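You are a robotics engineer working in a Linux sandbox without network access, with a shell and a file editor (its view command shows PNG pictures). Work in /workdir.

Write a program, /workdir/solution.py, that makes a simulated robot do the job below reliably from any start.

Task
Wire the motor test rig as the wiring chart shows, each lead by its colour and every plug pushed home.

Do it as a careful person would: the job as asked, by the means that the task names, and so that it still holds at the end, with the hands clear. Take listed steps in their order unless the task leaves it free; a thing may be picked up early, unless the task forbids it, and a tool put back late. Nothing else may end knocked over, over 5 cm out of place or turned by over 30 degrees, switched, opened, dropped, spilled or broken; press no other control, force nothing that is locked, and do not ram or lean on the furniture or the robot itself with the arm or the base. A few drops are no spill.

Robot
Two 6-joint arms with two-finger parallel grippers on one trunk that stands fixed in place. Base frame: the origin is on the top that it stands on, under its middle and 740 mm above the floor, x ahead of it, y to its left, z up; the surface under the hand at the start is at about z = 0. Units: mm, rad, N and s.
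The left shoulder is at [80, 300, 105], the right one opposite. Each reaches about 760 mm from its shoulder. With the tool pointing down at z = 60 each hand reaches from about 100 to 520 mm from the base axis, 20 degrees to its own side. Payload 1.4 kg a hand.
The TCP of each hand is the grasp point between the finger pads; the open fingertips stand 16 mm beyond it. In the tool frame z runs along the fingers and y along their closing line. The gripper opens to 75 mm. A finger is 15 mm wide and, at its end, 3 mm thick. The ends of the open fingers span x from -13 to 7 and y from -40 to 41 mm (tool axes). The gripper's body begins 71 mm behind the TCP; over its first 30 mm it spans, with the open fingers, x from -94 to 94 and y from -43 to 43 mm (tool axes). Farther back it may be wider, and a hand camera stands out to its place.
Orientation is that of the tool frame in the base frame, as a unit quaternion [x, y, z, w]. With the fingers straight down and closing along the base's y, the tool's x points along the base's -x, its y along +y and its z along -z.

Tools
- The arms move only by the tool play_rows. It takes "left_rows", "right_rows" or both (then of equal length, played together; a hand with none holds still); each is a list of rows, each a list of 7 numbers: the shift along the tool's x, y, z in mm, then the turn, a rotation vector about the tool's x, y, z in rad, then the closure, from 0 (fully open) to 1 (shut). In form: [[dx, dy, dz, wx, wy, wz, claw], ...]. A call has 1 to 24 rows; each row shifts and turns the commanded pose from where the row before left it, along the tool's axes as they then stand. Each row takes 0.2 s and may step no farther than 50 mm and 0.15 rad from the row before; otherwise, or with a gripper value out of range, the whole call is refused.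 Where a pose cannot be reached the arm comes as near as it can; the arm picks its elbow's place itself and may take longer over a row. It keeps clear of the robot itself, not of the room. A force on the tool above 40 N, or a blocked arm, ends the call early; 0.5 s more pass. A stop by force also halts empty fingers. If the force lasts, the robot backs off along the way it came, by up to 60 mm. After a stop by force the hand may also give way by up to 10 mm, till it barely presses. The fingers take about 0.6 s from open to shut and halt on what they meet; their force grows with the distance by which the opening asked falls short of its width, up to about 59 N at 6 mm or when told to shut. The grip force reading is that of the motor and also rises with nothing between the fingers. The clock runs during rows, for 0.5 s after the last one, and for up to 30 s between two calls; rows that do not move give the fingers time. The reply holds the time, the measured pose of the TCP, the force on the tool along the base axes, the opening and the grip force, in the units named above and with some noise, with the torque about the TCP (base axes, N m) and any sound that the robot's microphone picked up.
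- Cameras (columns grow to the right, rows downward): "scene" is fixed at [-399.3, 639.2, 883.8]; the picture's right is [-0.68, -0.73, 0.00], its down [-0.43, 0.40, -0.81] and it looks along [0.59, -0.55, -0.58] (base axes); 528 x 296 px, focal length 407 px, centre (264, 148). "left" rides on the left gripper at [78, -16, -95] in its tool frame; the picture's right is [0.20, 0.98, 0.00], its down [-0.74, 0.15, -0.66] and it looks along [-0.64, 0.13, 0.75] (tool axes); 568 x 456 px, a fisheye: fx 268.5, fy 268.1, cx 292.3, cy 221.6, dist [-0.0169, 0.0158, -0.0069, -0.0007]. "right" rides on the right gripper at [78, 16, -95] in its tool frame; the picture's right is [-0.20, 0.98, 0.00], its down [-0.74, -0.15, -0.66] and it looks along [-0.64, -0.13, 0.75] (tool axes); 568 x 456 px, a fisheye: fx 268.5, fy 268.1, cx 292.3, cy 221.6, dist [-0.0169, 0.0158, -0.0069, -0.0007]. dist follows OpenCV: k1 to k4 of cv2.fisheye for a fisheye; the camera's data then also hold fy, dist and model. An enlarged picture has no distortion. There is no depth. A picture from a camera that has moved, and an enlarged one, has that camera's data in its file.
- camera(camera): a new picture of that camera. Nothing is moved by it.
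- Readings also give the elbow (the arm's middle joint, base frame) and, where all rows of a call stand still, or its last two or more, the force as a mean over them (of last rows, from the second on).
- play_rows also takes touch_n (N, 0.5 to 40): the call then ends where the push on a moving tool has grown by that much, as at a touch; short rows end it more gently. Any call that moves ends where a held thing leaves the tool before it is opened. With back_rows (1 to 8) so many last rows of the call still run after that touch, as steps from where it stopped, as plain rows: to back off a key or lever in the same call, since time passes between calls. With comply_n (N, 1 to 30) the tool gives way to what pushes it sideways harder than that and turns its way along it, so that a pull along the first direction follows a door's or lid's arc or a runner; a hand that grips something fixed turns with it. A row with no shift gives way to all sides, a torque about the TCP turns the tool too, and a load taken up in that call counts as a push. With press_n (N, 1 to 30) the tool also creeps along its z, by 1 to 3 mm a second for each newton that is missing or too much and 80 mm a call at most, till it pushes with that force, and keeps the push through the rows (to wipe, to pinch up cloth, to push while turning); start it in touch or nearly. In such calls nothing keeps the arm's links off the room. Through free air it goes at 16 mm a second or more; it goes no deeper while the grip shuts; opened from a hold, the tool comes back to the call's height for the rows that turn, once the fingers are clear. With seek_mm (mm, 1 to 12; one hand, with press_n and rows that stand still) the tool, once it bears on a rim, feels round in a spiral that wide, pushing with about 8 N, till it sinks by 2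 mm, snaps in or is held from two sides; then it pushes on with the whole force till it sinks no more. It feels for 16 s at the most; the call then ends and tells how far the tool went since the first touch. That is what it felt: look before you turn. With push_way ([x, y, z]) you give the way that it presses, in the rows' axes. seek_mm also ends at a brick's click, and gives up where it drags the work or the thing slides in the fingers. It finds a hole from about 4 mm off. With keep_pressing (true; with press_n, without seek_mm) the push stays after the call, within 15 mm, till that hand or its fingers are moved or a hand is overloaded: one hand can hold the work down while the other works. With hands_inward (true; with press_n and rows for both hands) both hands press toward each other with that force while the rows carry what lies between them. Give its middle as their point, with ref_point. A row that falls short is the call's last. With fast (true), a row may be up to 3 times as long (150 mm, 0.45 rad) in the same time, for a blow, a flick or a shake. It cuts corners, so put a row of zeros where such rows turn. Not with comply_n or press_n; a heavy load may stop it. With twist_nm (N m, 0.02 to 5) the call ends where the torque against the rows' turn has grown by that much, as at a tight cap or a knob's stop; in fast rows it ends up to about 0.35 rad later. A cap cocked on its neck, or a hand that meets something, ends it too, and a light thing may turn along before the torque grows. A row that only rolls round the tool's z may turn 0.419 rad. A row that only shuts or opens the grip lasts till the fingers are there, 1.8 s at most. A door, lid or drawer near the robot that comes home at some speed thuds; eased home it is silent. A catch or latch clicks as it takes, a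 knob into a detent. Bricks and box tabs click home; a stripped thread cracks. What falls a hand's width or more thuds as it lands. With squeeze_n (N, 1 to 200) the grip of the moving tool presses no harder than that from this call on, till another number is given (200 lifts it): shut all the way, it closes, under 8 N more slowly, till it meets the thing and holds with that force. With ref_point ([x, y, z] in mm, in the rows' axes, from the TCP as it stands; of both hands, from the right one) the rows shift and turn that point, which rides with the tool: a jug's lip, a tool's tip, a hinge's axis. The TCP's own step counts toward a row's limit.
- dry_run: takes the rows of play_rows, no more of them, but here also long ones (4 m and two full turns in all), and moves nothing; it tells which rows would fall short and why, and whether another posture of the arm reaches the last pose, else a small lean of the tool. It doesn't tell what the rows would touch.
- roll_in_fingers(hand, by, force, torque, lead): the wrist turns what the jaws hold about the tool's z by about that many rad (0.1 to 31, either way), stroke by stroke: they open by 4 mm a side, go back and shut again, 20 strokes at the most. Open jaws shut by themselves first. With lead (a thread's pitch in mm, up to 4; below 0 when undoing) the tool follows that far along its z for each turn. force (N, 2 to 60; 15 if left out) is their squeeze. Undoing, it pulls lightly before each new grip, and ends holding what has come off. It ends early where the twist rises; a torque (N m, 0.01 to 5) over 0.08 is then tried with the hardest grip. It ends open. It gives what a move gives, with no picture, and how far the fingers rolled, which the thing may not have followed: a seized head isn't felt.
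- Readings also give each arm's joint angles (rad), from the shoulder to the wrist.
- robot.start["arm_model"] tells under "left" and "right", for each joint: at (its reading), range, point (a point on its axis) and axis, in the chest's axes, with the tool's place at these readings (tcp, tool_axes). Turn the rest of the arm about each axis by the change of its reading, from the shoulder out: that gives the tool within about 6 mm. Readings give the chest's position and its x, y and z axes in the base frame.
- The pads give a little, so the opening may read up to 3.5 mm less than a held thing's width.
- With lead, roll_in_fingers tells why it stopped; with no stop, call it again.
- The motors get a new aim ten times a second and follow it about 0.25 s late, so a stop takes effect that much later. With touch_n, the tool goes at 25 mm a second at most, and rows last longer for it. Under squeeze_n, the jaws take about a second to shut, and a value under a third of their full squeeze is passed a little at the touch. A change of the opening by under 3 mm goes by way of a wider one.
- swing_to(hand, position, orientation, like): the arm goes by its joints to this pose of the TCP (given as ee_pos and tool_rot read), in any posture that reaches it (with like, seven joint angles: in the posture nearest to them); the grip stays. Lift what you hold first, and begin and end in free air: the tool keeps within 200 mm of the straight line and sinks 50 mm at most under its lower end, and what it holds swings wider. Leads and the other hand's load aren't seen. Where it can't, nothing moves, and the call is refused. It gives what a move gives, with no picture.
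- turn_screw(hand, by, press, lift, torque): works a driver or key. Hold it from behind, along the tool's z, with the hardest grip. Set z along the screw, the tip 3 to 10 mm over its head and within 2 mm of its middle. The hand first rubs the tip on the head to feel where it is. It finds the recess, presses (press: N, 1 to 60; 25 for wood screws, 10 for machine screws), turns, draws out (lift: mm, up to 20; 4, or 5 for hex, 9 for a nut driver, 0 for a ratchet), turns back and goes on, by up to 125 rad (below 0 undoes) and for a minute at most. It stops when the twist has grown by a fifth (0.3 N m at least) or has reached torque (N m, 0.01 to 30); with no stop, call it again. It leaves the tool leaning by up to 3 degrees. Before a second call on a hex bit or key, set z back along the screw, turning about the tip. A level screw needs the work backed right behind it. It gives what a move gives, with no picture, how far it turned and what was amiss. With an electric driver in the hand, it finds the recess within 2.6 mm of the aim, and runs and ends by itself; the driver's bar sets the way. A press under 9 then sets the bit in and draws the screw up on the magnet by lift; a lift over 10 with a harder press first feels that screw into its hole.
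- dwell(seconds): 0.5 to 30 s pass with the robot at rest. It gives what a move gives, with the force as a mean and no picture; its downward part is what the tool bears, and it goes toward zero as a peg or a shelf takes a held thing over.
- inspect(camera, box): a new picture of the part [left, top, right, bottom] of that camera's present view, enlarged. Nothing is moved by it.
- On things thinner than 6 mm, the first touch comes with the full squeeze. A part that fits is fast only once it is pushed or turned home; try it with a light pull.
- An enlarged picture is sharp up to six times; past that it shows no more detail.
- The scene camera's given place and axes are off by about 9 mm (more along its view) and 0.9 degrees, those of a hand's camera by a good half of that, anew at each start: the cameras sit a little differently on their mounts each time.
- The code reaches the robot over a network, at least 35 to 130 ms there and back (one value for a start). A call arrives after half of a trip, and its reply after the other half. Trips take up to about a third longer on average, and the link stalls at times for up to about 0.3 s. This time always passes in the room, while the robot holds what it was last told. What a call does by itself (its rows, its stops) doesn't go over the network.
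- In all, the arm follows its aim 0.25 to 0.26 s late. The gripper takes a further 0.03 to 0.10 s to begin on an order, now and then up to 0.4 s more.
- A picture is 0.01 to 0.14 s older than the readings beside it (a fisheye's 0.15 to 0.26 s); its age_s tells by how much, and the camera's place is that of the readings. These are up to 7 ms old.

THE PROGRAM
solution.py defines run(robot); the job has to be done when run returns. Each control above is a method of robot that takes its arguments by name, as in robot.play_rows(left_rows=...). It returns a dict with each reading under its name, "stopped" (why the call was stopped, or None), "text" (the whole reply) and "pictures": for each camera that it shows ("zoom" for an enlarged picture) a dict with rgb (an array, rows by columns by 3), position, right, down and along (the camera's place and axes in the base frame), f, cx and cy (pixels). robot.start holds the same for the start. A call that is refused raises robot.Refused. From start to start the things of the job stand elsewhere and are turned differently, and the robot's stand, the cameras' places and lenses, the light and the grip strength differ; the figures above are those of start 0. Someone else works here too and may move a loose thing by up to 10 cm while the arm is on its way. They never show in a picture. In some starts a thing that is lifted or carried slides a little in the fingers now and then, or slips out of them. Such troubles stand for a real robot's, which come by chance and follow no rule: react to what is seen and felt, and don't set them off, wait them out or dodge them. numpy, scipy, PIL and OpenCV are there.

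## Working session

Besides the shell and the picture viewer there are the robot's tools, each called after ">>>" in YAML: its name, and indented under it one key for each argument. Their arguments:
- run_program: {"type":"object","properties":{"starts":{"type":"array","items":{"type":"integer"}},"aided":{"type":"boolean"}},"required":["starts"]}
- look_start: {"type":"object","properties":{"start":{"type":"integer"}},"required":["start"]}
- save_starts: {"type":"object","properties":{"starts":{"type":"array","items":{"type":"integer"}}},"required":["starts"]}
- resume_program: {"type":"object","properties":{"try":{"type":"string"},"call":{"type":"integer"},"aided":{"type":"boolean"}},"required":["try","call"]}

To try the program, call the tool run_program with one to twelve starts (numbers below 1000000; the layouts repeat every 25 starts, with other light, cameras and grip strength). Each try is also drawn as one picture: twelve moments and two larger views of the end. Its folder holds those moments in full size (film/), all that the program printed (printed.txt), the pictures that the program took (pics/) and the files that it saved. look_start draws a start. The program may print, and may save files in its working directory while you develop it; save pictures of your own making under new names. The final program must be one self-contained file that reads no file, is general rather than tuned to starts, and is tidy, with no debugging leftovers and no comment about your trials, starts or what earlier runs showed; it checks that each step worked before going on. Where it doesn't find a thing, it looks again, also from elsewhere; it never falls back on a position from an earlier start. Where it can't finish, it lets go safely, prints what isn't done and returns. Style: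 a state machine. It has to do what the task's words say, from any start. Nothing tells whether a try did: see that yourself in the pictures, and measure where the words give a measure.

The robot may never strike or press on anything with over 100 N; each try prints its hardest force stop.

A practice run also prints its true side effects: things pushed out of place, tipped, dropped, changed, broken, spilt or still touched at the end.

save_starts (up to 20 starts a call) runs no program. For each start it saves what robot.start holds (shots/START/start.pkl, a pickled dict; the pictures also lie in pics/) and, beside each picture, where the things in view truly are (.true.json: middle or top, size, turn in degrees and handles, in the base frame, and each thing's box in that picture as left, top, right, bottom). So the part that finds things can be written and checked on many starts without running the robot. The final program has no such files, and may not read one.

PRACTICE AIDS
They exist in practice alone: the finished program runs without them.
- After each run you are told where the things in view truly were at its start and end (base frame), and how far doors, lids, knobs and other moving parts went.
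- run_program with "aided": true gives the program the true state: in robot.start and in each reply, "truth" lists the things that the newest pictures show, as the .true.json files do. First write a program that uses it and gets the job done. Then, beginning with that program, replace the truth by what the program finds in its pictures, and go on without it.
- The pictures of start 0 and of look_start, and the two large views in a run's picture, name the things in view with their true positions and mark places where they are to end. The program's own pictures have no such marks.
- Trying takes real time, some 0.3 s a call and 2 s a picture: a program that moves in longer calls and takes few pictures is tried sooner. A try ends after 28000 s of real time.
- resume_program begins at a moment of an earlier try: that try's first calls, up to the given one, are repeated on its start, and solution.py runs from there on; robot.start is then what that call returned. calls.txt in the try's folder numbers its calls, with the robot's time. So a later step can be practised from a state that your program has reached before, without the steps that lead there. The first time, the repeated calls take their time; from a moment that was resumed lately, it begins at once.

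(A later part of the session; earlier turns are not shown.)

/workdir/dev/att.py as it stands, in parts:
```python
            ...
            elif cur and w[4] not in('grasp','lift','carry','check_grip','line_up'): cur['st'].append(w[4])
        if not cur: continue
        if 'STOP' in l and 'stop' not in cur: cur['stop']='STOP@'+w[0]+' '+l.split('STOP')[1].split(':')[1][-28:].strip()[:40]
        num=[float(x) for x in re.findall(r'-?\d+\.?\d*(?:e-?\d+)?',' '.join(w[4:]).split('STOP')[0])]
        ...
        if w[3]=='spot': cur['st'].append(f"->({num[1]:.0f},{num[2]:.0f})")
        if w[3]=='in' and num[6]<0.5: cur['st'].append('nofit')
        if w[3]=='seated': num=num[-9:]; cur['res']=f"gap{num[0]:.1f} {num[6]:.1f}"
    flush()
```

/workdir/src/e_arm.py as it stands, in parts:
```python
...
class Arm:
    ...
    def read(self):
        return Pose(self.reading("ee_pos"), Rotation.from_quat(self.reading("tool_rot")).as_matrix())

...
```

```bash
cd /workdir && cat src/c_plug.py src/d_model.py
```

```text
# ---------------------------------------------------------------- the plugs

TINTS = {  # (log R/G, log B/G) of each lead, less that of the table
    "red": (0.85, 0.17), "orange": (0.37, -0.45), "yellow": (-0.03, -0.8),
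    "green": (-0.75, -0.25), "blue": (-0.6, 0.83), "black": (-0.17, 0.28),
}


class Shape:
    """A kind of plug.  Its frame sits in the body's front face, x along the pin, z up."""

    def __init__(self, section, body, pin, boot):
        self.body, self.pin, self.boot = body, pin, boot
        self.half = np.max(section)
        corners = np.c_[np.zeros(len(section)), section[np.argsort(np.arctan2(*section.T))]]
        self.rim = np.vstack([np.linspace(a, b, int(np.linalg.norm(b - a) / 0.6), False) for a, b in zip(corners, np.roll(corners, 1, 0))])
        circle = np.array([(np.cos(a), np.sin(a)) for a in np.arange(12) * np.pi / 6])
        self.parts = [np.array([(x, y, z) for x, ring in rings for y, z in ring]) for rings in (
            [(0, section), (-body, section)],
            [(-body, 4.0 * circle), (-body - boot, 3.0 * circle)],
            [(-body - boot, 2.2 * circle), (-body - boot - 30, 6 * circle)])]


def section(half, flat):
    return np.array([(a * y, b * z) for y, z in ((half, flat), (flat, half)) for a in (-1, 1) for b in (-1, 1)])


BANANA = Shape(section(5.5, 2.28), body=25.8, pin=14.0, boot=10.0)
BLADE = Shape(section(6.0, 5.2), body=24.7, pin=7.0, boot=10.0)


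def shape_of(colour):
    return BLADE if colour == "orange" else BANANA


def tint_of(rgb):
    """Log R/G, log B/G and log brightness."""
    level = np.log(rgb + 8)
    return np.stack([level[..., 0] - level[..., 1], level[..., 2] - level[..., 1], level.mean(-1)], -1)


def table_tint(view):
    """The tint of the bare table in front of the rig, or None if too little of it shows."""
    xs, ys = np.meshgrid(np.arange(-260, -15, 6.0), view.camera.p[1] + np.arange(-150, 150, 6.0))
    points = view.camera.inv()(np.c_[xs.ravel(), ys.ravel(), np.zeros(xs.size)])
    tints = tint_of(sample(view.image, view.pixel(points))[view.shows(points)])
    tints = tints[(tints[:, 0] > 0) & (tints[:, 0] < 0.45) & (tints[:, 1] < -0.05) & (tints[:, 1] > -0.6)]
    return np.median(tints, 0) if len(tints) > 60 else None


def find_colours(view, table):
    """Marks in a picture where each lead's colour shows.  table is the tint of the bare table."""
    tint = tint_of(view.image) - table
    hue, level = tint[..., :2], tint[..., 2]
    names = [name for name in TINTS if name != "black"]
    share = hue @ unit([TINTS[name] for name in names]).T.astype(np.float32)
    vivid = (view.image / np.exp([table[0], 0, table[1]]).astype(np.float32)).std(2)
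    inner = vivid > 0.5 * cv2.dilate(vivid, np.ones((5, 5)))
    masks = {name: (share.argmax(-1) == k) & (share[..., k] > (0.5 if name == "blue" else 0.4) * np.hypot(*TINTS[name]))
             for k, name in enumerate(names)}
    for name in ("orange", "yellow"):
        masks[name] &= inner
    masks["orange"] = cv2.morphologyEx(masks["orange"].astype(np.uint8), cv2.MORPH_OPEN, np.ones((2, 2)), anchor=(0, 0)) > 0
    grey, window = view.image.mean(2), np.ones((5, 5))
    darkest, lightest = cv2.erode(grey, window), cv2.dilate(grey, window)
    fringe = cv2.dilate((masks["blue"] | masks["green"]).astype(np.uint8), window) > 0
    fringe |= (grey > 0.5 * (darkest + lightest) + 3) & (level > -0.55)
    thin = (cv2.morphologyEx(level, cv2.MORPH_BLACKHAT, np.ones((7, 7))) > 0.35) & (cv2.dilate(sum(masks.values()).astype(np.uint8), np.ones((9, 9))) == 0)
    masks["black"] = ((np.linalg.norm(hue - TINTS["black"], axis=-1) < 0.22) | thin) & (level < -0.25) & ~fringe
    view.masks = {name: cv2.GaussianBlur(mask.astype(np.float32), (0, 0), 0.6) * view.clear for name, mask in masks.items()}
    view.covered = np.minimum(1, sum(view.masks.values()) + 1 - view.clear)


def lying(x, y, heading, shape):
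    return Pose([x, y, shape.half], turn(heading * Z))


def outline(shape, eye):
    """Points on the plug's outline as seen from eye (plug frame): place, outward normal, tangent."""
    axes = np.linalg.svd(-(eye + shape.body / 2 * X)[None])[2]

    def flat(points):
        seen = (points - eye) @ axes.T
        return (seen[:, 1:] / np.abs(seen[:, :1]) * 100).astype(np.float32)

    hulls = [part[cv2.convexHull(flat(part), returnPoints=False)[:, 0]] for part in shape.parts]
    rims, rows = [flat(hull) for hull in hulls], []
    for k, hull in enumerate(hulls[:2]):
        for a, b in zip(hull, np.roll(hull, -1, 0)):
            tangent = unit(b - a)
            normal = unit(np.cross(tangent, a - eye))
            normal *= np.sign(normal @ (a - hull.mean(0)))
            count = int(np.linalg.norm(np.cross(b - a, unit(a - eye))) / 0.9)
            for t in (np.arange(count) + 1) / (count + 1):
                point = a + t * (b - a)
                beside = flat((point + 0.8 * normal)[None])[0].tolist()
                if all(cv2.pointPolygonTest(rim, beside, False) < 0 for j, rim in enumerate(rims) if j != k):
                    rows.append((point, normal, tangent))
    return np.array(rows).transpose(1, 0, 2)


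def match_outline(view, colour, in_camera, reach):
    """Looks up to reach mm to either side of each outline point for the end of the plug's colour."""
    points, normals, tangents = outline(shape_of(colour), in_camera.inv().p)
    pixels, normal, scale = view.across(in_camera(points), normals @ in_camera.R.T, tangents @ in_camera.R.T)
    offsets = (reach * scale + 2)[:, None] * np.linspace(-1, 1, 61)
    lines = pixels[:, None] + offsets[..., None] * normal[:, None]
    level, clear = sample(view.masks[colour], lines), sample(view.hidden(colour), lines) < 0.2
    falls = (level[:, :-1] >= 0.5) & (level[:, 1:] < 0.5) & clear[:, :-1] & clear[:, 1:]
    row, best = np.arange(len(points)), np.where(falls, np.abs(offsets[:, 1:]), np.inf).argmin(1)
    between = (level[row, best] - 0.5) / np.maximum(level[row, best] - level[row, best + 1], 1e-6)
    found = pixels + (offsets[row, best] + between * (offsets[:, 1] - offsets[:, 0]))[:, None] * normal
    good = falls.any(1)
    return points[good], found[good], normal[good], scale[good], int(clear[:, 30].sum())


def fit_plug(sights, colour, guess, sigma, reaches=(4, 2.5, 1.5, 1.0)):
    """Fits a plug to pictures, each with its camera's pose.  sigma tells how far (plug axes) it may be from the guess.

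    Gives the pose, the share of the outline in view that fits, and the number of points that do.
    """
    nudge, prior = np.zeros(6), np.diag(1 / np.square(sigma))

    def placed(d=0):
        return guess * Pose().nudged(nudge + d)

    for reach in reaches:
        matches = [match_outline(view, colour, camera.inv() * placed(), reach) for view, camera in sights]

        def misses(d):
            return np.concatenate([((view.pixel((camera.inv() * placed(d))(points)) - found) * normal).sum(1) / scale
                                   for (view, camera), (points, found, normal, scale, _) in zip(sights, matches)])

        miss, J = jacobian(misses, POSE_STEPS)
        doubt = np.hypot(0.25, 0.5 / np.concatenate([match[3] for match in matches]))
        step = np.zeros(6)
        for slack in np.geomspace(reach, reach / 4, 6):
            weights = 1 / (1 + (miss + J @ step) ** 2 / (doubt ** 2 + slack ** 2)) ** 2 / (1.5 * doubt) ** 2
            step = np.linalg.solve(J.T @ (weights[:, None] * J) + prior, -J.T @ (weights * miss) - prior @ nudge)
        nudge = nudge + step
    fitting = int((np.abs(miss + J @ step) < 2 * doubt).sum())
    return placed(), fitting / max(1, sum(match[4] for match in matches)), fitting


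def sharpest(view, camera, colour, guess, nudges, costs=0):
    """Which nudge (plug axes) lays the rims of a plug's body best on edges of the picture, and how well, from 0 to 1."""
    shape, shade, scores = shape_of(colour), np.log(view.image + 10), 0
    in_camera, turns = camera.inv() * guess, Rotation.from_rotvec(nudges[:, 3:]).as_matrix()
    up = shape.rim @ unit(in_camera.inv().p * (0, 1, 1))
    aside = np.sqrt(np.maximum(0, (shape.rim ** 2).sum(1) - up ** 2))
    for x, chosen in ((0, up > 3.5), (-shape.body, up > 3.5), (-shape.body, (up < -2.5) & (aside > 2.8))):
        rim = shape.rim[chosen]
        on, beyond = (view.pixel(in_camera((points + x * X) @ turns.transpose(0, 2, 1) + nudges[:, None, :3])) for points in (rim, 1.1 * rim))
        step = unit(beyond - on) * 0.3 * view.focal[0] / np.linalg.norm(in_camera(x * X))
        contrast = np.tanh(np.linalg.norm(sample(shade, on + step) - sample(shade, on - step), axis=2) / 0.3)
        if x:
            contrast *= np.maximum(*(sample(view.masks[colour], on + k * step) for k in (-3, 3)))
        shown = sample(view.clear, on + step) * sample(view.clear, on - step)
        scores = scores + (shown * contrast).sum(1) / (shown.sum(1) + 1) / 3
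    best = np.argmax(scores - costs)
    return nudges[best], scores[best]


def likeness(views, colour, middles, axes):
    """How much the pictures look like a plug whose body has each of these middles and axes, from 0 to 1."""
    shape = shape_of(colour)
    end, side = shape.body / 2, shape.half
    groups = [[(a, b) for a in np.linspace(3 - end, end - 3, 5) for b in (1.8 - side, 0, side - 1.8)],
              [(a, b) for a in np.linspace(3 - end, end - 3, 4) for b in (-side - 3, side + 3)],
              [(a, b) for a in (0, 3) for b in (-3.5, -1.5, 1.5, 3.5)],
              [(-end - a, 0) for a in (6, 9, 12, 15)],
              [(-end - a, b) for a in (12, 16) for b in (-5.5, 5.5)]]
    offsets, ends = np.concatenate(groups), np.cumsum([len(group) for group in groups])
    total, weight = 0, 0.1
    for view in views:
        sight = unit(middles - view.camera.p)
        sideways = np.cross(axes, sight)
        overhang = side * np.abs((sight * axes).sum(1)) / np.maximum(np.linalg.norm(sideways, axis=1), 0.3)
        along = np.tile(offsets[:, 0], (len(middles), 1))
        along[:, ends[1]:ends[2]] += end + 2.5 + overhang[:, None]
        points = middles[:, None] + along[..., None] * axes[:, None] + offsets[:, 1, None] * unit(sideways)[:, None]
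        index = view.index(points)
        own = view.masks[colour][index]
        shown = 1 - view.covered[index] + own
        body, _, _, boot, _ = (part.mean(1) for part in np.split(np.minimum(1, own + 1 - shown), ends[:-1], axis=1))
        _, flank, front, _, waist = (part.mean(1) for part in np.split(own, ends[:-1], axis=1))
        seen = shown[:, :ends[0]].mean(1) ** 2 * ~backdrop(view, middles, colour)
        total, weight = total + seen * body * (1 - flank) * (1 - front) * (0.4 + 0.6 * boot) * (1 - 0.6 * waist), weight + seen
    return total / weight


def backdrop(view, points, colour):
    """Whether the rig, where it shows behind these points, has this colour itself."""
    eye = view.camera.p
    behind = eye + (points - eye) * (-eye[0] / np.maximum(points[:, :1] - eye[0], 1e-3))
    alike = np.full(len(points), colour == "black")
    for first, last, _, paint in BOXES:
        alike |= (paint == colour) & (first - 40 < -behind[:, 1]) & (-behind[:, 1] < last + 40)
    return alike & (behind[:, 2] > -3)


def settle(views, colour, guess):
    """A plug's pose from pictures and the share of its outline that fits.  One that nearly lies flat is taken to."""
    shape, sights = shape_of(colour), [(view, view.camera) for view in views]
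    plug, share, _ = fit_plug(sights, colour, guess, [3, 3, 3, 0.01, 0.15, 0.2], (3.5, 2, 1.2))
    if plug(-shape.body / 2 * X)[2] < shape.half + 2 and abs(plug.slope) < 0.14:
        plug, share, _ = fit_plug(sights, colour, lying(*plug.p[:2], plug.heading, shape), [2, 2, 0.1, 0.01, 0.01, 0.1], (2, 1.2))
    return plug, share


class Scene:
    """Where the leads are in space: the cells that no picture shows bare and two show in a lead's colour."""

    CELL, BARE = 2.5, 64
    AXES = np.array([turn(heading * Z) @ turn(-slope * Y) @ X for heading in np.arange(36) * np.pi / 18
                     for slope in np.radians([0, -14, 14, -30, 30, -50, 50])])

    def __init__(self, views, low, high):
        self.views, self.clouds, self.middle = views, {}, (low[1] + high[1]) / 2
        pictures = []
        for view in views:
            code = sum(cv2.dilate((view.masks[name] > 0.4).astype(np.uint8), np.ones((3, 3))) << k for k, name in enumerate(TINTS))
            pictures.append((np.where(code, code, self.BARE) * view.clear).astype(np.uint8))
        layers = []
        for z in np.arange(low[2], high[2], self.CELL):
            cells = np.mgrid[low[0]:high[0]:self.CELL, low[1]:high[1]:self.CELL, z:z + 1].reshape(3, -1).T
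            for view, picture in zip(views, pictures):
                cells = cells[picture[view.index(cells)] != self.BARE]
            layers.append(cells)
        cells = np.vstack(layers)
        codes = np.array([picture[view.index(cells)] for view, picture in zip(views, pictures)])
        for k, colour in enumerate(TINTS):
            votes = (codes >> k & 1).astype(bool)
            cloud, votes = cells[votes.sum(0) > 1], votes[:, votes.sum(0) > 1]
            merit, needed = (40.0 * votes.sum(0) - cloud[:, 2] + 100).astype(np.float32), np.zeros(len(cloud), bool)
            for view, vote in zip(views, votes):  # a cell counts if it is the likeliest cause of some pixel
                best, index = np.zeros(view.clear.shape, np.float32), view.index(cloud)
                np.maximum.at(best, index, merit * vote)
                vote &= ~backdrop(view, cloud, colour)
                needed |= vote & (merit > cv2.dilate(best, np.ones((3, 3)))[index] - 11)
            self.clouds[colour] = cloud[needed & (votes.sum(0) > 1) & (cloud[:, 0] < -6) & (cloud[:, 1] < TRAY_EDGE)]

    def taken(self, points):
        """How surely some lead is at each of these points: no picture may show it bare."""
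        return np.min([view.covered[view.index(points)] for view in self.views], 0)

    def fade(self):
        """Lets go of the pictures, but for where they show leads."""
        for view in self.views:
            view.image = view.masks = None

    def plugs(self, colour, wanted):
        """Scores and poses of what looks like a loose plug of this colour, the best first."""
        shape, cloud, girth = shape_of(colour), self.clouds[colour], 0
        for view in self.views:
            inside = cv2.distanceTransform((view.masks[colour] > 0.5).astype(np.uint8), cv2.DIST_L2, 3)
            width = inside[view.index(cloud)] * np.linalg.norm(cloud - view.camera.p, axis=1) / view.focal[0]
            girth = np.maximum(girth, width * ~backdrop(view, cloud, colour))
        middles = cloud[(girth > 4) & (girth < 11) & ((cloud[:, 0] < -45) | (cloud[:, 2] < 30))]
        if not len(middles):
            return []
        stout, middles = cKDTree(cloud[girth > 3]), middles[::len(middles) // 350 + 1]
        middles, axes = np.repeat(middles, len(self.AXES), 0), np.tile(self.AXES, (len(middles), 1))
        for reach in (-7, 7):
            within = stout.query(middles + reach * axes, distance_upper_bound=2.5)[0] < np.inf
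            middles, axes = middles[within], axes[within]
        parts = np.array_split(np.arange(len(middles)), len(middles) // 2000 + 1)
        scores = np.concatenate([likeness(self.views, colour, middles[part], axes[part]) for part in parts])
        scores, found = scores * (1 - 0.15 * np.abs(axes[:, 2])), []
        while len(found) <= wanted and scores.max(initial=0) > 0.35 and sum(score > 0.75 for score, _ in found) < wanted:
            best = scores.argmax()
            plug, share = settle(self.views, colour, pointing(middles[best] + shape.body / 2 * axes[best], axes[best]))
            middle = plug(-shape.body / 2 * X)
            if all(np.linalg.norm(middle - other(-shape.body / 2 * X)) > 9 for _, other in found):
                found.append((max(scores[best], *likeness(self.views, colour, middle[None], plug.R.T[:1])) * (0.5 + 0.5 * share), plug))
            scores[np.linalg.norm(middles - middles[best], axis=1) < 6] = 0
            scores[(np.abs(plug.inv()(middles) + shape.body / 2 * X) < (shape.body, shape.half + 3, 14)).all(1)] = 0
        return sorted(found, key=lambda hit: -hit[0])

    def trace(self, colour, plug, length):
        """Follows the cable from a plug for up to so many mm, in points 5 mm apart."""
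        shape, cloud = shape_of(colour), self.clouds[colour]
        line, direction = [plug(-(shape.body + shape.boot) * X)], -plug.R[:, 0]
        while 5 * len(line) < length:
            offsets = (cloud - line[-1]) * (1, 1, 0.7)
            distance = np.linalg.norm(offsets, axis=1)
            ahead = offsets @ direction / np.maximum(distance, 1e-6)
            for reach, cone in ((13, 0.6), (26, 0.75), (48, 0.8)):
                near = (distance > 5) & (distance < reach) & (ahead > cone)
                if near.sum() > 2:
                    break
            else:
                break
            pull = np.exp((ahead[near] - 1) / 0.15) @ unit(cloud[near] - line[-1])
            direction = unit(0.25 * direction + unit(pull))
            line.append(line[-1] + 5 * direction)
        return np.array(line)


# ---------------------------------------------------------------- where a hand truly is

MIN_EDGE_POINTS = 25


class HandModel:
    """Kalman filter over the rig's place, the joints' offsets and sag, the camera's seat, and a local rest."""

    RIG, OFFSETS, SAG, SEAT, LOCAL = slice(0, 3), slice(3, 9), slice(9, 12), slice(12, 18), slice(18, 24)
    LOCAL_SPREAD = np.diag(np.array([1.2] * 3 + [0.005] * 3) ** 2)
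    PLAY = np.diag(np.array([0.4] * 3 + [0.0015] * 3) ** 2)
    RIG_SPREAD = np.array([100, 100, 0.2])
    STEPS = [0.05, 0.05, 1e-4] + [1e-4] * 9 + POSE_STEPS * 2

    def __init__(self, chain, nominal_seat):
        self.chain, self.nominal_seat = chain, nominal_seat
        self.state = np.zeros(24)
        self.state[self.SAG] = np.radians([-0.7, -1.4, -0.3])
        sigma = np.r_[self.RIG_SPREAD, [0.05] * 6, [0.009] * 3, [4.0] * 3, [0.011] * 3, np.zeros(6)]
        self.spread = np.diag(sigma ** 2)
        self.spread[self.LOCAL, self.LOCAL] = self.LOCAL_SPREAD
        self.last_look = None

    def tool(self, read, q, d=0):
        """The tool in the rig frame, from its pose and joint angles as read."""
        state = self.state + d
        nominal, J = self.chain.forward(q)
        bent = q + state[self.OFFSETS]
        bent[1:4] += state[self.SAG] * J[2, 1:4] / 400
        rig = Pose([state[0], state[1], 0], turn(state[2] * Z))
        return (rig.inv() * self.chain.forward(bent)[0] * nominal.inv() * read).nudged(state[self.LOCAL])

    def seat(self, d=0):
        """The camera in the tool frame."""
        return self.nominal_seat.nudged((self.state + d)[self.SEAT])

    def reading_for(self, goal, q=None, margin=0.0):
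        """The pose and joint angles that will be read with the tool at goal, and by how much the arm falls short."""
        read = Pose([self.state[0], self.state[1], 0], turn(self.state[2] * Z)) * goal
        for _ in range(2):
            q, _ = self.chain.inverse(read, q, margin)
            read = read * self.tool(read, q).inv() * goal
        return (read, *self.chain.inverse(read, q, margin))

    def travel(self, read):
        """Forgets the local rest as the hand gets away from where it last looked."""
        if self.last_look is not None:
            way = read.minus(self.last_look)
            way = np.linalg.norm(way[:3]) + 200 * np.linalg.norm(way[3:])
            keep = np.exp(-way / 400)
            self.state[self.LOCAL] *= keep
            self.spread[self.LOCAL] *= keep
            self.spread[:, self.LOCAL] *= keep
            self.spread[self.LOCAL, self.LOCAL] += (1 - keep ** 2) * self.LOCAL_SPREAD + min(1, 0.2 + way / 5) * self.PLAY
        self.last_look = read

    def learn(self, misses, weight, rounds=3):
        """Takes in a measurement: misses(d) is what the state, changed by d, leaves unexplained."""
        change, prior = np.zeros(len(self.state)), np.linalg.inv(self.spread)
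        for _ in range(rounds):
            miss, J = jacobian(lambda d: misses(change + d), self.STEPS)
            spread = np.linalg.inv(prior + J.T @ weight @ J)
            change = change - spread @ (J.T @ weight @ miss + prior @ change)
        self.state, self.spread = self.state + change, (spread + spread.T) / 2

    def place_rig(self, place):
        """Starts afresh from a rough place of the rig in the base frame."""
        self.state[self.RIG] = place
        self.spread[self.RIG], self.spread[:, self.RIG] = 0, 0
        self.spread[self.RIG, self.RIG] = np.diag(self.RIG_SPREAD ** 2)

    def follow(self, views, q, afresh=False):
        """Learns from the jacks in pictures from one place and tells how many of their edge points fit."""
        view = views[0]
        read = view.as_read * self.nominal_seat.inv()
        self.travel(read)

        def camera(d=0):
            return self.tool(read, q, d) * self.seat(d)

        if afresh:
            guess = search_rig(view)
            if guess is None:
                return 0
            heading = (view.as_read * guess.inv()).heading
            self.place_rig([*(view.as_read.p - turn(heading * Z) @ guess.p)[:2], heading])
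            spread, reaches = np.diag(np.array([6] * 3 + [0.03] * 3) ** 2), (4, 2, 1.2)
        else:
            guess = camera()
            J = jacobian(lambda d: camera(d).minus(guess), self.STEPS)[1]
            spread = 4 * J @ self.spread @ J.T
            vague = np.sqrt(np.trace(spread[:3, :3]) + 200 ** 2 * np.trace(spread[3:, 3:]))
            reaches = np.geomspace(np.clip(0.7 * vague, 3, 12), 1.2, 4)
        nudge, weight, fitting = fit_rig(views, guess, spread, reaches)
        if fitting >= MIN_EDGE_POINTS:
            seen, pull = guess.nudged(nudge), np.linalg.solve(spread, nudge)
            beyond = np.linalg.solve(weight + 1e-6 * np.linalg.inv(spread), pull)
            self.learn(lambda d: camera(d).minus(seen) - beyond, weight)
        return fitting
```

```bash
cd /workdir && cat src/a_geom.py src/b_rig.py; cat dev/rec.py; cat build.sh
```

```text
"""Wires the motor test rig: every lead by its colour, every plug pushed home.

All work is done in the rig's own frame (origin on the table under the supply's + jack, x into the
front faces, y to the left, z up).  Each hand camera finds that frame from the jacks, and a Kalman
filter learns from those pictures how the arm's readings differ from where the hand truly is.
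"""
import collections
import copy
import functools

import cv2
import numpy as np
from scipy.spatial import cKDTree
from scipy.spatial.transform import Rotation

HANDS = ("left", "right")
X, Y, Z = np.eye(3)


# ---------------------------------------------------------------- geometry

def turn(v):
    """Rotation matrix of a rotation vector."""
    return cv2.Rodrigues(np.asarray(v, float).reshape(3, 1))[0]


def turn_vector(R):
    return Rotation.from_matrix(R).as_rotvec()


def unit(v):
    v = np.asarray(v, float)
    return v / np.maximum(np.linalg.norm(v, axis=-1, keepdims=True), 1e-9)


def wrap(angle):
    return (angle + np.pi) % (2 * np.pi) - np.pi


class Pose:
    """A rigid placement: axes R (as columns) and origin p."""

    def __init__(self, p=(0, 0, 0), R=None):
        self.p = np.array(p, float)
        self.R = np.eye(3) if R is None else R

    def __mul__(self, other):
        return Pose(self.p + self.R @ other.p, self.R @ other.R)

    def __call__(self, points):
        return np.asarray(points, float) @ self.R.T + self.p

    def inv(self):
        return Pose(-self.p @ self.R, self.R.T)

    def shifted(self, shift):
        return Pose(self.p + shift, self.R)

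    def nudged(self, d):
        """Shifted by d[:3] and turned about its own origin by d[3:], both in the outer axes."""
        return Pose(self.p + d[:3], turn(d[3:]) @ self.R)

    def minus(self, other):
        """The nudge that takes other to this pose."""
        return np.r_[self.p - other.p, turn_vector(self.R @ other.R.T)]

    @property
    def heading(self):
        return np.arctan2(self.R[1, 0], self.R[0, 0])

    @property
    def slope(self):
        return np.arcsin(np.clip(self.R[2, 0], -1, 1))


def pointing(p, direction):
    """A pose with its x along direction and its y level."""
    along = unit(direction)
    across = unit(np.cross(Z, along))
    return Pose(p, np.transpose([along, across, np.cross(along, across)]))


def hand_pose(p, yaw=0.0, pitch=25.0):
    """Tool pose with the fingers down, leaning forward by pitch and heading along yaw (degrees)."""
    return Pose(p, turn(np.radians(yaw) * Z) @ turn(np.radians(180 - pitch) * Y))


def filled(corners, count=7):
    """Points on all the lines between the corners of a convex part."""
    first, second = np.triu_indices(len(corners), 1)
    return np.linspace(corners[first], corners[second], count).reshape(-1, 3)


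def jacobian(f, steps):
    """f(0) and its derivative, by differences."""
    at_zero = f(np.zeros(len(steps)))
    return at_zero, np.array([(f(d) - at_zero) / d.sum() for d in np.diag(steps)]).T


POSE_STEPS = [0.05] * 3 + [2e-4] * 3


class Chain:
    """Kinematics of one arm, in the base frame."""

    def __init__(self, model, chest):
        self.joints = [i for i, (low, high) in enumerate(model["range"]) if high > low]
        self.home = np.array(model["at"], float)[self.joints]
        self.limits = np.array(model["range"], float)[self.joints]
        self.limits[2, 0] = 0.6  # the elbow stays well short of straight
        self.points = np.array(model["point"], float)[self.joints] + chest
        self.axes = unit(np.array(model["axis"], float)[self.joints])
        self.tool = Pose(np.add(model["tcp"], chest), Rotation.from_matrix(np.transpose(model["tool_axes"])).as_matrix())

    def forward(self, q):
        """The tool's pose and its Jacobian."""
        link, axes, points = Pose(), [], []
        for axis, point, angle in zip(self.axes, self.points, q - self.home):
            axes.append(link.R @ axis)
            points.append(link(point))
            R = turn(axis * angle)
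            link = link * Pose(point - R @ point, R)
        tool = link * self.tool
        return tool, np.hstack([np.cross(axes, tool.p - np.array(points)), axes]).T

    def inverse(self, goal, q=None, margin=0.0):
        """Joint angles for a pose, and how far they miss it."""
        q = self.home if q is None else q
        scale = np.array([1, 1, 1, 200, 200, 200.0])
        for _ in range(60):
            tool, J = self.forward(q)
            miss = goal.minus(tool) * scale
            if np.linalg.norm(miss) < 0.02:
                break
            J = J * scale[:, None]
            step = np.linalg.solve(J.T @ J + 25 * np.eye(len(q)), J.T @ miss)
            step *= min(1, 0.3 / max(np.abs(step).max(), 1e-9))
            before, q = q, np.clip(q + step, self.limits[:, 0] + margin, self.limits[:, 1] - margin)
            if (q != before + step).any() and np.abs(q - before).max() < 0.003:
                break
        return q, np.linalg.norm(miss)


# ---------------------------------------------------------------- pictures

def sample(image, pixels):
    pixels = np.atleast_2d(pixels).astype(np.float32)
    grid = pixels if pixels.ndim == 3 else pixels[:, None]
    values = cv2.remap(image, grid[..., 0], grid[..., 1], cv2.INTER_LINEAR, borderMode=cv2.BORDER_CONSTANT)
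    return values if pixels.ndim == 3 else values[:, 0]


class View:
    """A picture with its lens."""

    def __init__(self, picture):
        self.image = cv2.GaussianBlur(np.asarray(picture["rgb"], np.float32), (0, 0), 0.7)
        self.focal = np.array([picture["f"], picture.get("fy", picture["f"])], float)
        self.centre = np.array([picture["cx"], picture["cy"]], float) - 0.5
        self.dist = picture.get("dist")
        axes = np.transpose([picture["right"], picture["down"], picture["along"]])
        self.as_read = Pose(picture["position"], Rotation.from_matrix(axes).as_matrix())
        rows, columns = np.indices(self.image.shape[:2])
        clear = np.pad(np.ones(np.subtract(rows.shape, 4), bool), 2)
        if self.dist is not None:
            clear &= np.hypot(columns - self.centre[0], rows - self.centre[1]) < 1.04 * self.focal[0]
        self.clear = clear.astype(np.float32)
        self.camera = None  # its pose in the rig frame
        self.masks = self.covered = None  # 1 where each lead's colour shows, and where any does or nothing can be seen

    def pixel(self, points):
        """Where points given in the camera's axes show."""
        points = np.asarray(points, float)
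        if self.dist is None:
            return points[..., :2] / np.maximum(points[..., 2:], 1e-3) * self.focal + self.centre
        r = np.maximum(np.linalg.norm(points[..., :2], axis=-1), 1e-9)
        angle = np.arctan2(r, points[..., 2])
        bent = angle * np.polyval([*self.dist[::-1], 1], angle ** 2)
        return points[..., :2] * (bent / r)[..., None] * self.focal + self.centre

    def shows(self, points):
        return (points[..., 2] > 15) & (sample(self.clear, self.pixel(points)) > 0.99)

    def index(self, points):
        """Rows and columns of points of the rig frame.  Those outside the picture fall on its border, which is not clear."""
        pixels = np.rint(self.pixel(self.camera.inv()(points))).astype(int)
        return pixels[..., 1].clip(0, len(self.clear) - 1), pixels[..., 0].clip(0, self.clear.shape[1] - 1)

    def hidden(self, colour):
        """1 where something would hide this lead."""
        return self.covered - self.masks[colour]

    def without(self, parts, margin):
        """The same picture with these convex parts (camera axes) and a margin in mm around them left out."""
        hidden = np.zeros(self.clear.shape, np.uint8)
        for part in parts:
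            points = filled(part)
            if (points[:, 2] > 5).any():
                pixels = np.clip(self.pixel(points[points[:, 2] > 5]), -5000, 5000)
                cv2.fillConvexPoly(hidden, cv2.convexHull(pixels.round().astype(np.int32)), 1)
        view = copy.copy(self)
        view.clear = self.clear * (cv2.distanceTransform(1 - hidden, cv2.DIST_L2, 3) > margin * self.focal[0] / 120)
        return view

    def across(self, points, normals, tangents):
        """For points on edges: their pixels, the edges' normals in the picture, and pixels per mm along those."""
        pixels = self.pixel(points)
        along = unit(self.pixel(points + 0.2 * tangents) - pixels)
        normal = np.c_[-along[:, 1], along[:, 0]]
        scale = ((self.pixel(points + 0.2 * normals) - pixels) * normal).sum(1) / 0.2
        return pixels, normal * np.sign(scale)[:, None], np.abs(scale)


# ---------------------------------------------------------------- the rig

JACK_HEIGHT = 46.0
JACKS = {  # distance to the right of the first jack, kind, paint of its box
    "supply +": (0, "red", "black"), "supply -": (40, "black", "black"),
    "tester OUT": (127.5, "slot", "blue"), "controller IN": (218, "slot", "grey"),
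    "controller +": (266, "red", "grey"), "controller -": (306, "black", "grey"),
    "controller A": (372, "gold", "grey"), "controller B": (412, "gold", "grey"),
    "controller C": (452, "gold", "grey"),
    "motor 1": (570, "gold", "green"), "motor 2": (610, "gold", "green"), "motor 3": (650, "gold", "green"),
}
BOXES = [(-34, 76, 92.5, "black"), (90.5, 165, 82.5, "blue"), (190, 480, 82.5, "grey"), (540, 680, 82.5, "green")]
BOARD_ENDS = (-46, 693)
TRAY_EDGE = 84.0
PAINT = {name: np.array(rgb, float) for name, rgb in dict(
    red=(150, 42, 28), black=(48, 45, 45), gold=(180, 145, 70), slot=(190, 185, 178), blue=(45, 68, 135),
    grey=(128, 126, 130), green=(40, 90, 55), hole=(40, 36, 30), board=(85, 58, 38), wood=(140, 108, 72)).items()}


def jack_point(name):
    return np.array([0, -JACKS[name][0], JACK_HEIGHT])


def rig_edges():
    """Points on the edges of the rig's front: place, normal, tangent, paint inside and outside, room, doubt."""
    edges = []

    def add(y, z, ny, nz, inside, outside, room, doubt=0.1, x=0):
        edges.append((x, y, z, 0, ny, nz, 0, -nz, ny, *PAINT[inside], *PAINT[outside], room, doubt))

    def oblong(y, z, half_y, half_z, inside, outside, room, count):
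        upright = max(1, round(count * half_z / half_y))
        for side in (-1, 1):
            for t in (np.arange(count) + 0.5) / count * 1.5 - 0.75:
                add(y + t * half_y, z + side * half_z, 0, side, inside, outside, room)
            for t in (np.arange(upright) + 0.5) / upright * 1.5 - 0.75:
                add(y + side * half_y, z + t * half_z, side, 0, inside, outside, room)

    for s, kind, box in JACKS.values():
        if kind == "slot":
            oblong(-s, JACK_HEIGHT, 10.1, 10.1, "slot", box, 2.5, 7)
            oblong(-s, JACK_HEIGHT, 4.85, 1.9, "hole", "slot", 1.8, 4)
        elif kind != box:
            for a in np.arange(28) * np.pi / 14:
                add(-s + 9.05 * np.cos(a), JACK_HEIGHT + 9.05 * np.sin(a), np.cos(a), np.sin(a), kind, box, 2.5)
        if kind == "black":
            oblong(-s + 0.35, JACK_HEIGHT + 23.2, 3.85, 1.85, "slot", box, 1.8, 4)
    for first, last, _, paint in BOXES:
        for s in np.arange(first + 5, last - 4, 7.0):
            add(-s, 13.5, 0, -1, paint, "board", 2.5, 0.35, x=-0.55)
    for s in np.arange(BOARD_ENDS[0] + 6, BOARD_ENDS[1] - 3, 9.0):
        add(-s, 0.4, 0, -1, "board", "wood", 4, 0.45, x=2.4)
    return np.array(edges)


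RIG_EDGES = rig_edges()


def match_rig_edges(view, camera, reach):
    """Looks up to reach mm to either side of each edge point for its change of paint."""
    edges = RIG_EDGES[view.shows(camera.inv()(RIG_EDGES[:, :3]))]
    if not len(edges):
        return None
    pixels, normal, scale = view.across(camera.inv()(edges[:, :3]), edges[:, 3:6] @ camera.R, edges[:, 6:9] @ camera.R)
    inside, outside, room = edges[:, 9:12], edges[:, 12:15], edges[:, 15]
    side = np.clip(0.6 * room * scale, 1.3, 4.0)[:, None]
    span = np.clip(reach * scale, 1.5, 40)
    steps = np.linspace(-1, 1, int(np.clip(4 * np.percentile(span, 80), 9, 61)) | 1)
    offsets = span[:, None] * steps

    def read(image, extra):
        return sample(image, pixels[:, None] + (offsets + extra)[..., None] * normal[:, None])

    wanted = np.log(inside + 10) - np.log(outside + 10)
    seen = np.log(read(view.image, -side) + 10) - np.log(read(view.image, side) + 10)
    strength = np.linalg.norm(seen, axis=2) / np.linalg.norm(wanted, axis=1)[:, None]
    alike = ((unit(seen) * unit(wanted)[:, None]).sum(2) > 0.8) & (strength > 0.3) & (strength < 2.2)
    alike &= np.minimum(read(view.clear, -side), read(view.clear, side)) > 0.99
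    slope = ((read(view.image, -0.8) - read(view.image, 0.8)) * unit(inside - outside)[:, None]).sum(2)
    peak = np.pad((slope[:, 1:-1] >= slope[:, :-2]) & (slope[:, 1:-1] > slope[:, 2:]), ((0, 0), (1, 1)))
    score = np.where(peak & alike, slope * (1 - 0.5 * steps ** 2), 0)
    row, best = np.arange(len(edges)), np.clip(score.argmax(1), 1, len(steps) - 2)
    before, at, after = (slope[row, best + k] for k in (-1, 0, 1))
    between = np.clip(0.5 * (before - after) / np.minimum(before - 2 * at + after, -1e-6), -0.5, 0.5)
    found = pixels + (offsets[row, best] + between * span * (steps[1] - steps[0]))[:, None] * normal
    good = (score.max(1) > 2) & (scale * room > 0.9)
    return (view, edges[good], found[good], normal[good], scale[good]) if good.any() else None


def fit_rig(views, guess, spread, reaches):
    """The camera's pose in the rig frame: its nudge from the guess, the pictures' weight, and the jack points that fit."""
    nudge, prior = np.zeros(6), np.linalg.inv(spread)
    for reach in reaches:
        matches = [m for m in (match_rig_edges(view, guess.nudged(nudge), reach) for view in views) if m]
        if not matches:
            return nudge, np.zeros((6, 6)), 0
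        doubt = np.concatenate([m[1][:, 16] for m in matches])
        scale = np.concatenate([m[4] for m in matches])
        sigma = np.hypot(0.3, doubt * scale)

        def misses(d):
            into_camera = guess.nudged(nudge + d).inv()
            return np.concatenate([((view.pixel(into_camera(edges[:, :3])) - found) * normal).sum(1)
                                   for view, edges, found, normal, _ in matches])

        miss, J = jacobian(misses, POSE_STEPS)
        step = np.zeros(6)
        for slack in np.geomspace(reach, reach / 6, 8):
            trust = 1 / (1 + (miss + J @ step) ** 2 / ((1.5 * sigma) ** 2 + (0.5 * slack * scale) ** 2)) ** 2
            weights = trust / (2 * sigma) ** 2
            weight = J.T @ (weights[:, None] * J)
            step = np.linalg.solve(weight + prior, -J.T @ (weights * miss) - prior @ nudge)
        nudge = nudge + step
    return nudge, weight, int(((np.abs(miss + J @ step) < 2 * sigma) & (doubt < 0.2)).sum())


def spot_jacks(view, distance):
    """Rays (camera axes) and scores of what looks like each kind of jack on an upright plane ahead."""
    camera = view.as_read
    ys, zs = camera.p[1] + np.arange(480, -480, -1.0), np.arange(150, -50, -1.0)
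    plane = np.stack(np.broadcast_arrays(distance, ys[None], zs[:, None]), -1)
    front = np.log(sample(view.image, view.pixel(camera.inv()(plane))) + 20)
    spots = {}
    for kind, box in {(kind, box) for _, kind, box in JACKS.values() if kind != box}:
        score = 0
        for size in (0.85, 1, 1.18):
            v, u = np.abs(np.mgrid[-15:16, -15:16]) / size
            pattern = np.tile(PAINT[box], (31, 31, 1))
            pattern[np.maximum(u, v) < 10 if kind == "slot" else np.hypot(u, v) < 9] = PAINT[kind]
            hole = (u < 4.8) & (v < 1.9) if kind == "slot" else np.hypot(u, v) < 2.2
            pattern[hole] = PAINT["grey" if kind == "black" else "hole"]
            pattern = np.log(cv2.GaussianBlur(pattern.astype(np.float32), (0, 0), 1.1) + 20)
            score = np.maximum(score, cv2.matchTemplate(front, pattern, cv2.TM_CCOEFF_NORMED))
        rows, columns = np.nonzero((score > 0.6) & (score == cv2.dilate(score, np.ones((15, 15)))))
        best = np.argsort(-score[rows, columns])[:6]
        rows, columns = rows[best], columns[best]
        spots[kind, box] = list(zip(unit(camera.inv()(plane[rows + 15, columns + 15])), score[rows, columns]))
    return spots


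def search_rig(view):
    """The camera's pose in the rig frame with nothing known beforehand, or None."""
    read, best_score, best = view.as_read, 0, None
    for distance in (450.0, 530.0, 380.0):
        spots = spot_jacks(view, distance)
        pairs = [(number, jack_point(name), *spot) for number, (name, (_, kind, box)) in enumerate(JACKS.items())
                 for spot in spots.get((kind, box), [])]
        if len(pairs) < 4:
            continue
        numbers, points, rays, scores = map(np.array, zip(*pairs))
        flat = rays @ read.R.T
        flat /= np.hypot(flat[:, 0], flat[:, 2])[:, None]
        prior = np.diag(1 / np.array([40, 400, 8, 0.07, 0.07, 0.07]) ** 2)
        for i, j in np.ndindex(len(pairs), len(pairs)):
            apart = points[i, 1] - points[j, 1]
            if not 30 < apart < 270 or flat[i, 1] <= flat[j, 1]:
                continue
            a, b = flat[[i, j]] * apart / (flat[i, 1] - flat[j, 1])
            if abs(read.p[0] + a[0] - distance) > 70 or abs(read.p[2] + a[2] - JACK_HEIGHT) > 50 \
                    or abs(a[2] - b[2]) > 0.15 * apart + 2:
                continue
            guess, nudge, chosen = Pose([-a[0], points[i, 1] - a[1], read.p[2]], read.R), np.zeros(6), [i, j]

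            def misses(d):
                return (unit(guess.nudged(nudge + d).inv()(points)) - rays) / 0.004

            for limit in (10, 6, 4, 2.5):
                miss, J = jacobian(lambda d: misses(d)[chosen].ravel(), POSE_STEPS)
                nudge = nudge - np.linalg.solve(J.T @ J + prior, J.T @ miss + prior @ nudge)
                off = np.linalg.norm(misses(0), axis=1)
                chosen = [min(np.flatnonzero(numbers == n), key=off.__getitem__) for n in set(numbers[off < limit])]
                if len(chosen) < 2:
                    break
            score = scores[chosen].sum() - 0.05 * nudge @ prior @ nudge
            if len(chosen) >= 4 and score > best_score:
                best_score, best = score, guess.nudged(nudge)
        if best:
            return best
    return None


# ---- development only: record every call
import pickle as _pickle, time as _time
np.set_printoptions(suppress=True, linewidth=220, precision=2)
class _Recorder:
    def __init__(s, robot):
        s._r = robot; s.start = robot.start; s.Refused = robot.Refused; s.calls = []; s.f = open('calls.pkl', 'wb')
        _pickle.dump(robot.start, s.f)
    def __getattr__(s, name):
        def call(**kw):
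            try: r = getattr(s._r, name)(**kw)
            except s.Refused as e:
                _pickle.dump((name, kw, str(e)), s.f); s.calls.append(name); raise
            s.calls.append(name)
            slim = dict(r, pictures={k: {a: b for a, b in p.items() if a != 'rgb'} for k, p in r.get('pictures', {}).items()})
            _pickle.dump((name, kw, slim), s.f); s.f.flush()
            return r
        return call
_run = run
def run(robot):
    _run(robot if type(robot).__name__ == 'Replay' else _Recorder(robot))
def note(job, *a):
    arm = job.arm or job.arms[0]
    t = max(x.reply['t'] for x in job.arms)
    print(len(getattr(arm.robot, 'calls', ())), f'{t:.0f}s', arm.hand[0], *a, ('STOP ' + str(arm.reply['stopped'])[:90]) if arm.reply.get('stopped') else '', flush=True, file=_notes)
_look = Arm.look
def _logged_look(self, *a, **k):
    vs = _look(self, *a, **k); v = vs[-1]; tool = v.camera * self.model.seat().inv()
    if type(self.robot).__name__ != 'Replay':
        with open('looks.pkl', 'ab') as f:
            _pickle.dump((len(self.robot.calls), self.hand, v.camera.p, v.camera.R, tool.p, tool.R, self.table, v.fitting, self.width, self.model.state.copy()), f)
    return vs
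Arm.look = _logged_look
_notes = open('notes.txt', 'a')
#!/bin/bash
# build.sh [final]
cd /workdir
if [ "$1" = final ]; then cat src/[a-g]_*.py | grep -v '# dev$' > solution.py
else cat src/[a-g]_*.py dev/rec.py $1 > solution.py; fi
python3 -m py_compile solution.py
```

```bash
cd /workdir && python3 - <<'E'
s=open('dev/att.py').read()
s=s.replace("""        if w[3]=='in' and num[6]<0.5: cur['st'].append('nofit')
        if w[3]=='seated': num=num[-9:]; cur['res']=f"gap{num[0]:.1f} {num[6]:.1f}\"""","""        if w[3]=='in' and num[6]<0.62: cur['st'].append('nofit')
        if w[3]=='seated': num=num[-4:]; cur['res']=f"gap{-num[0]:.1f} {num[2]:.1f}\"""")
s=s.replace("""        if not cur: continue
""","""        if not cur and w[3]=='seated': print('       ',' '.join(w[4:]))
        if not cur: continue
""")
open('dev/att.py','w').write(s)
E
./build.sh
```

```text
(no output)
```

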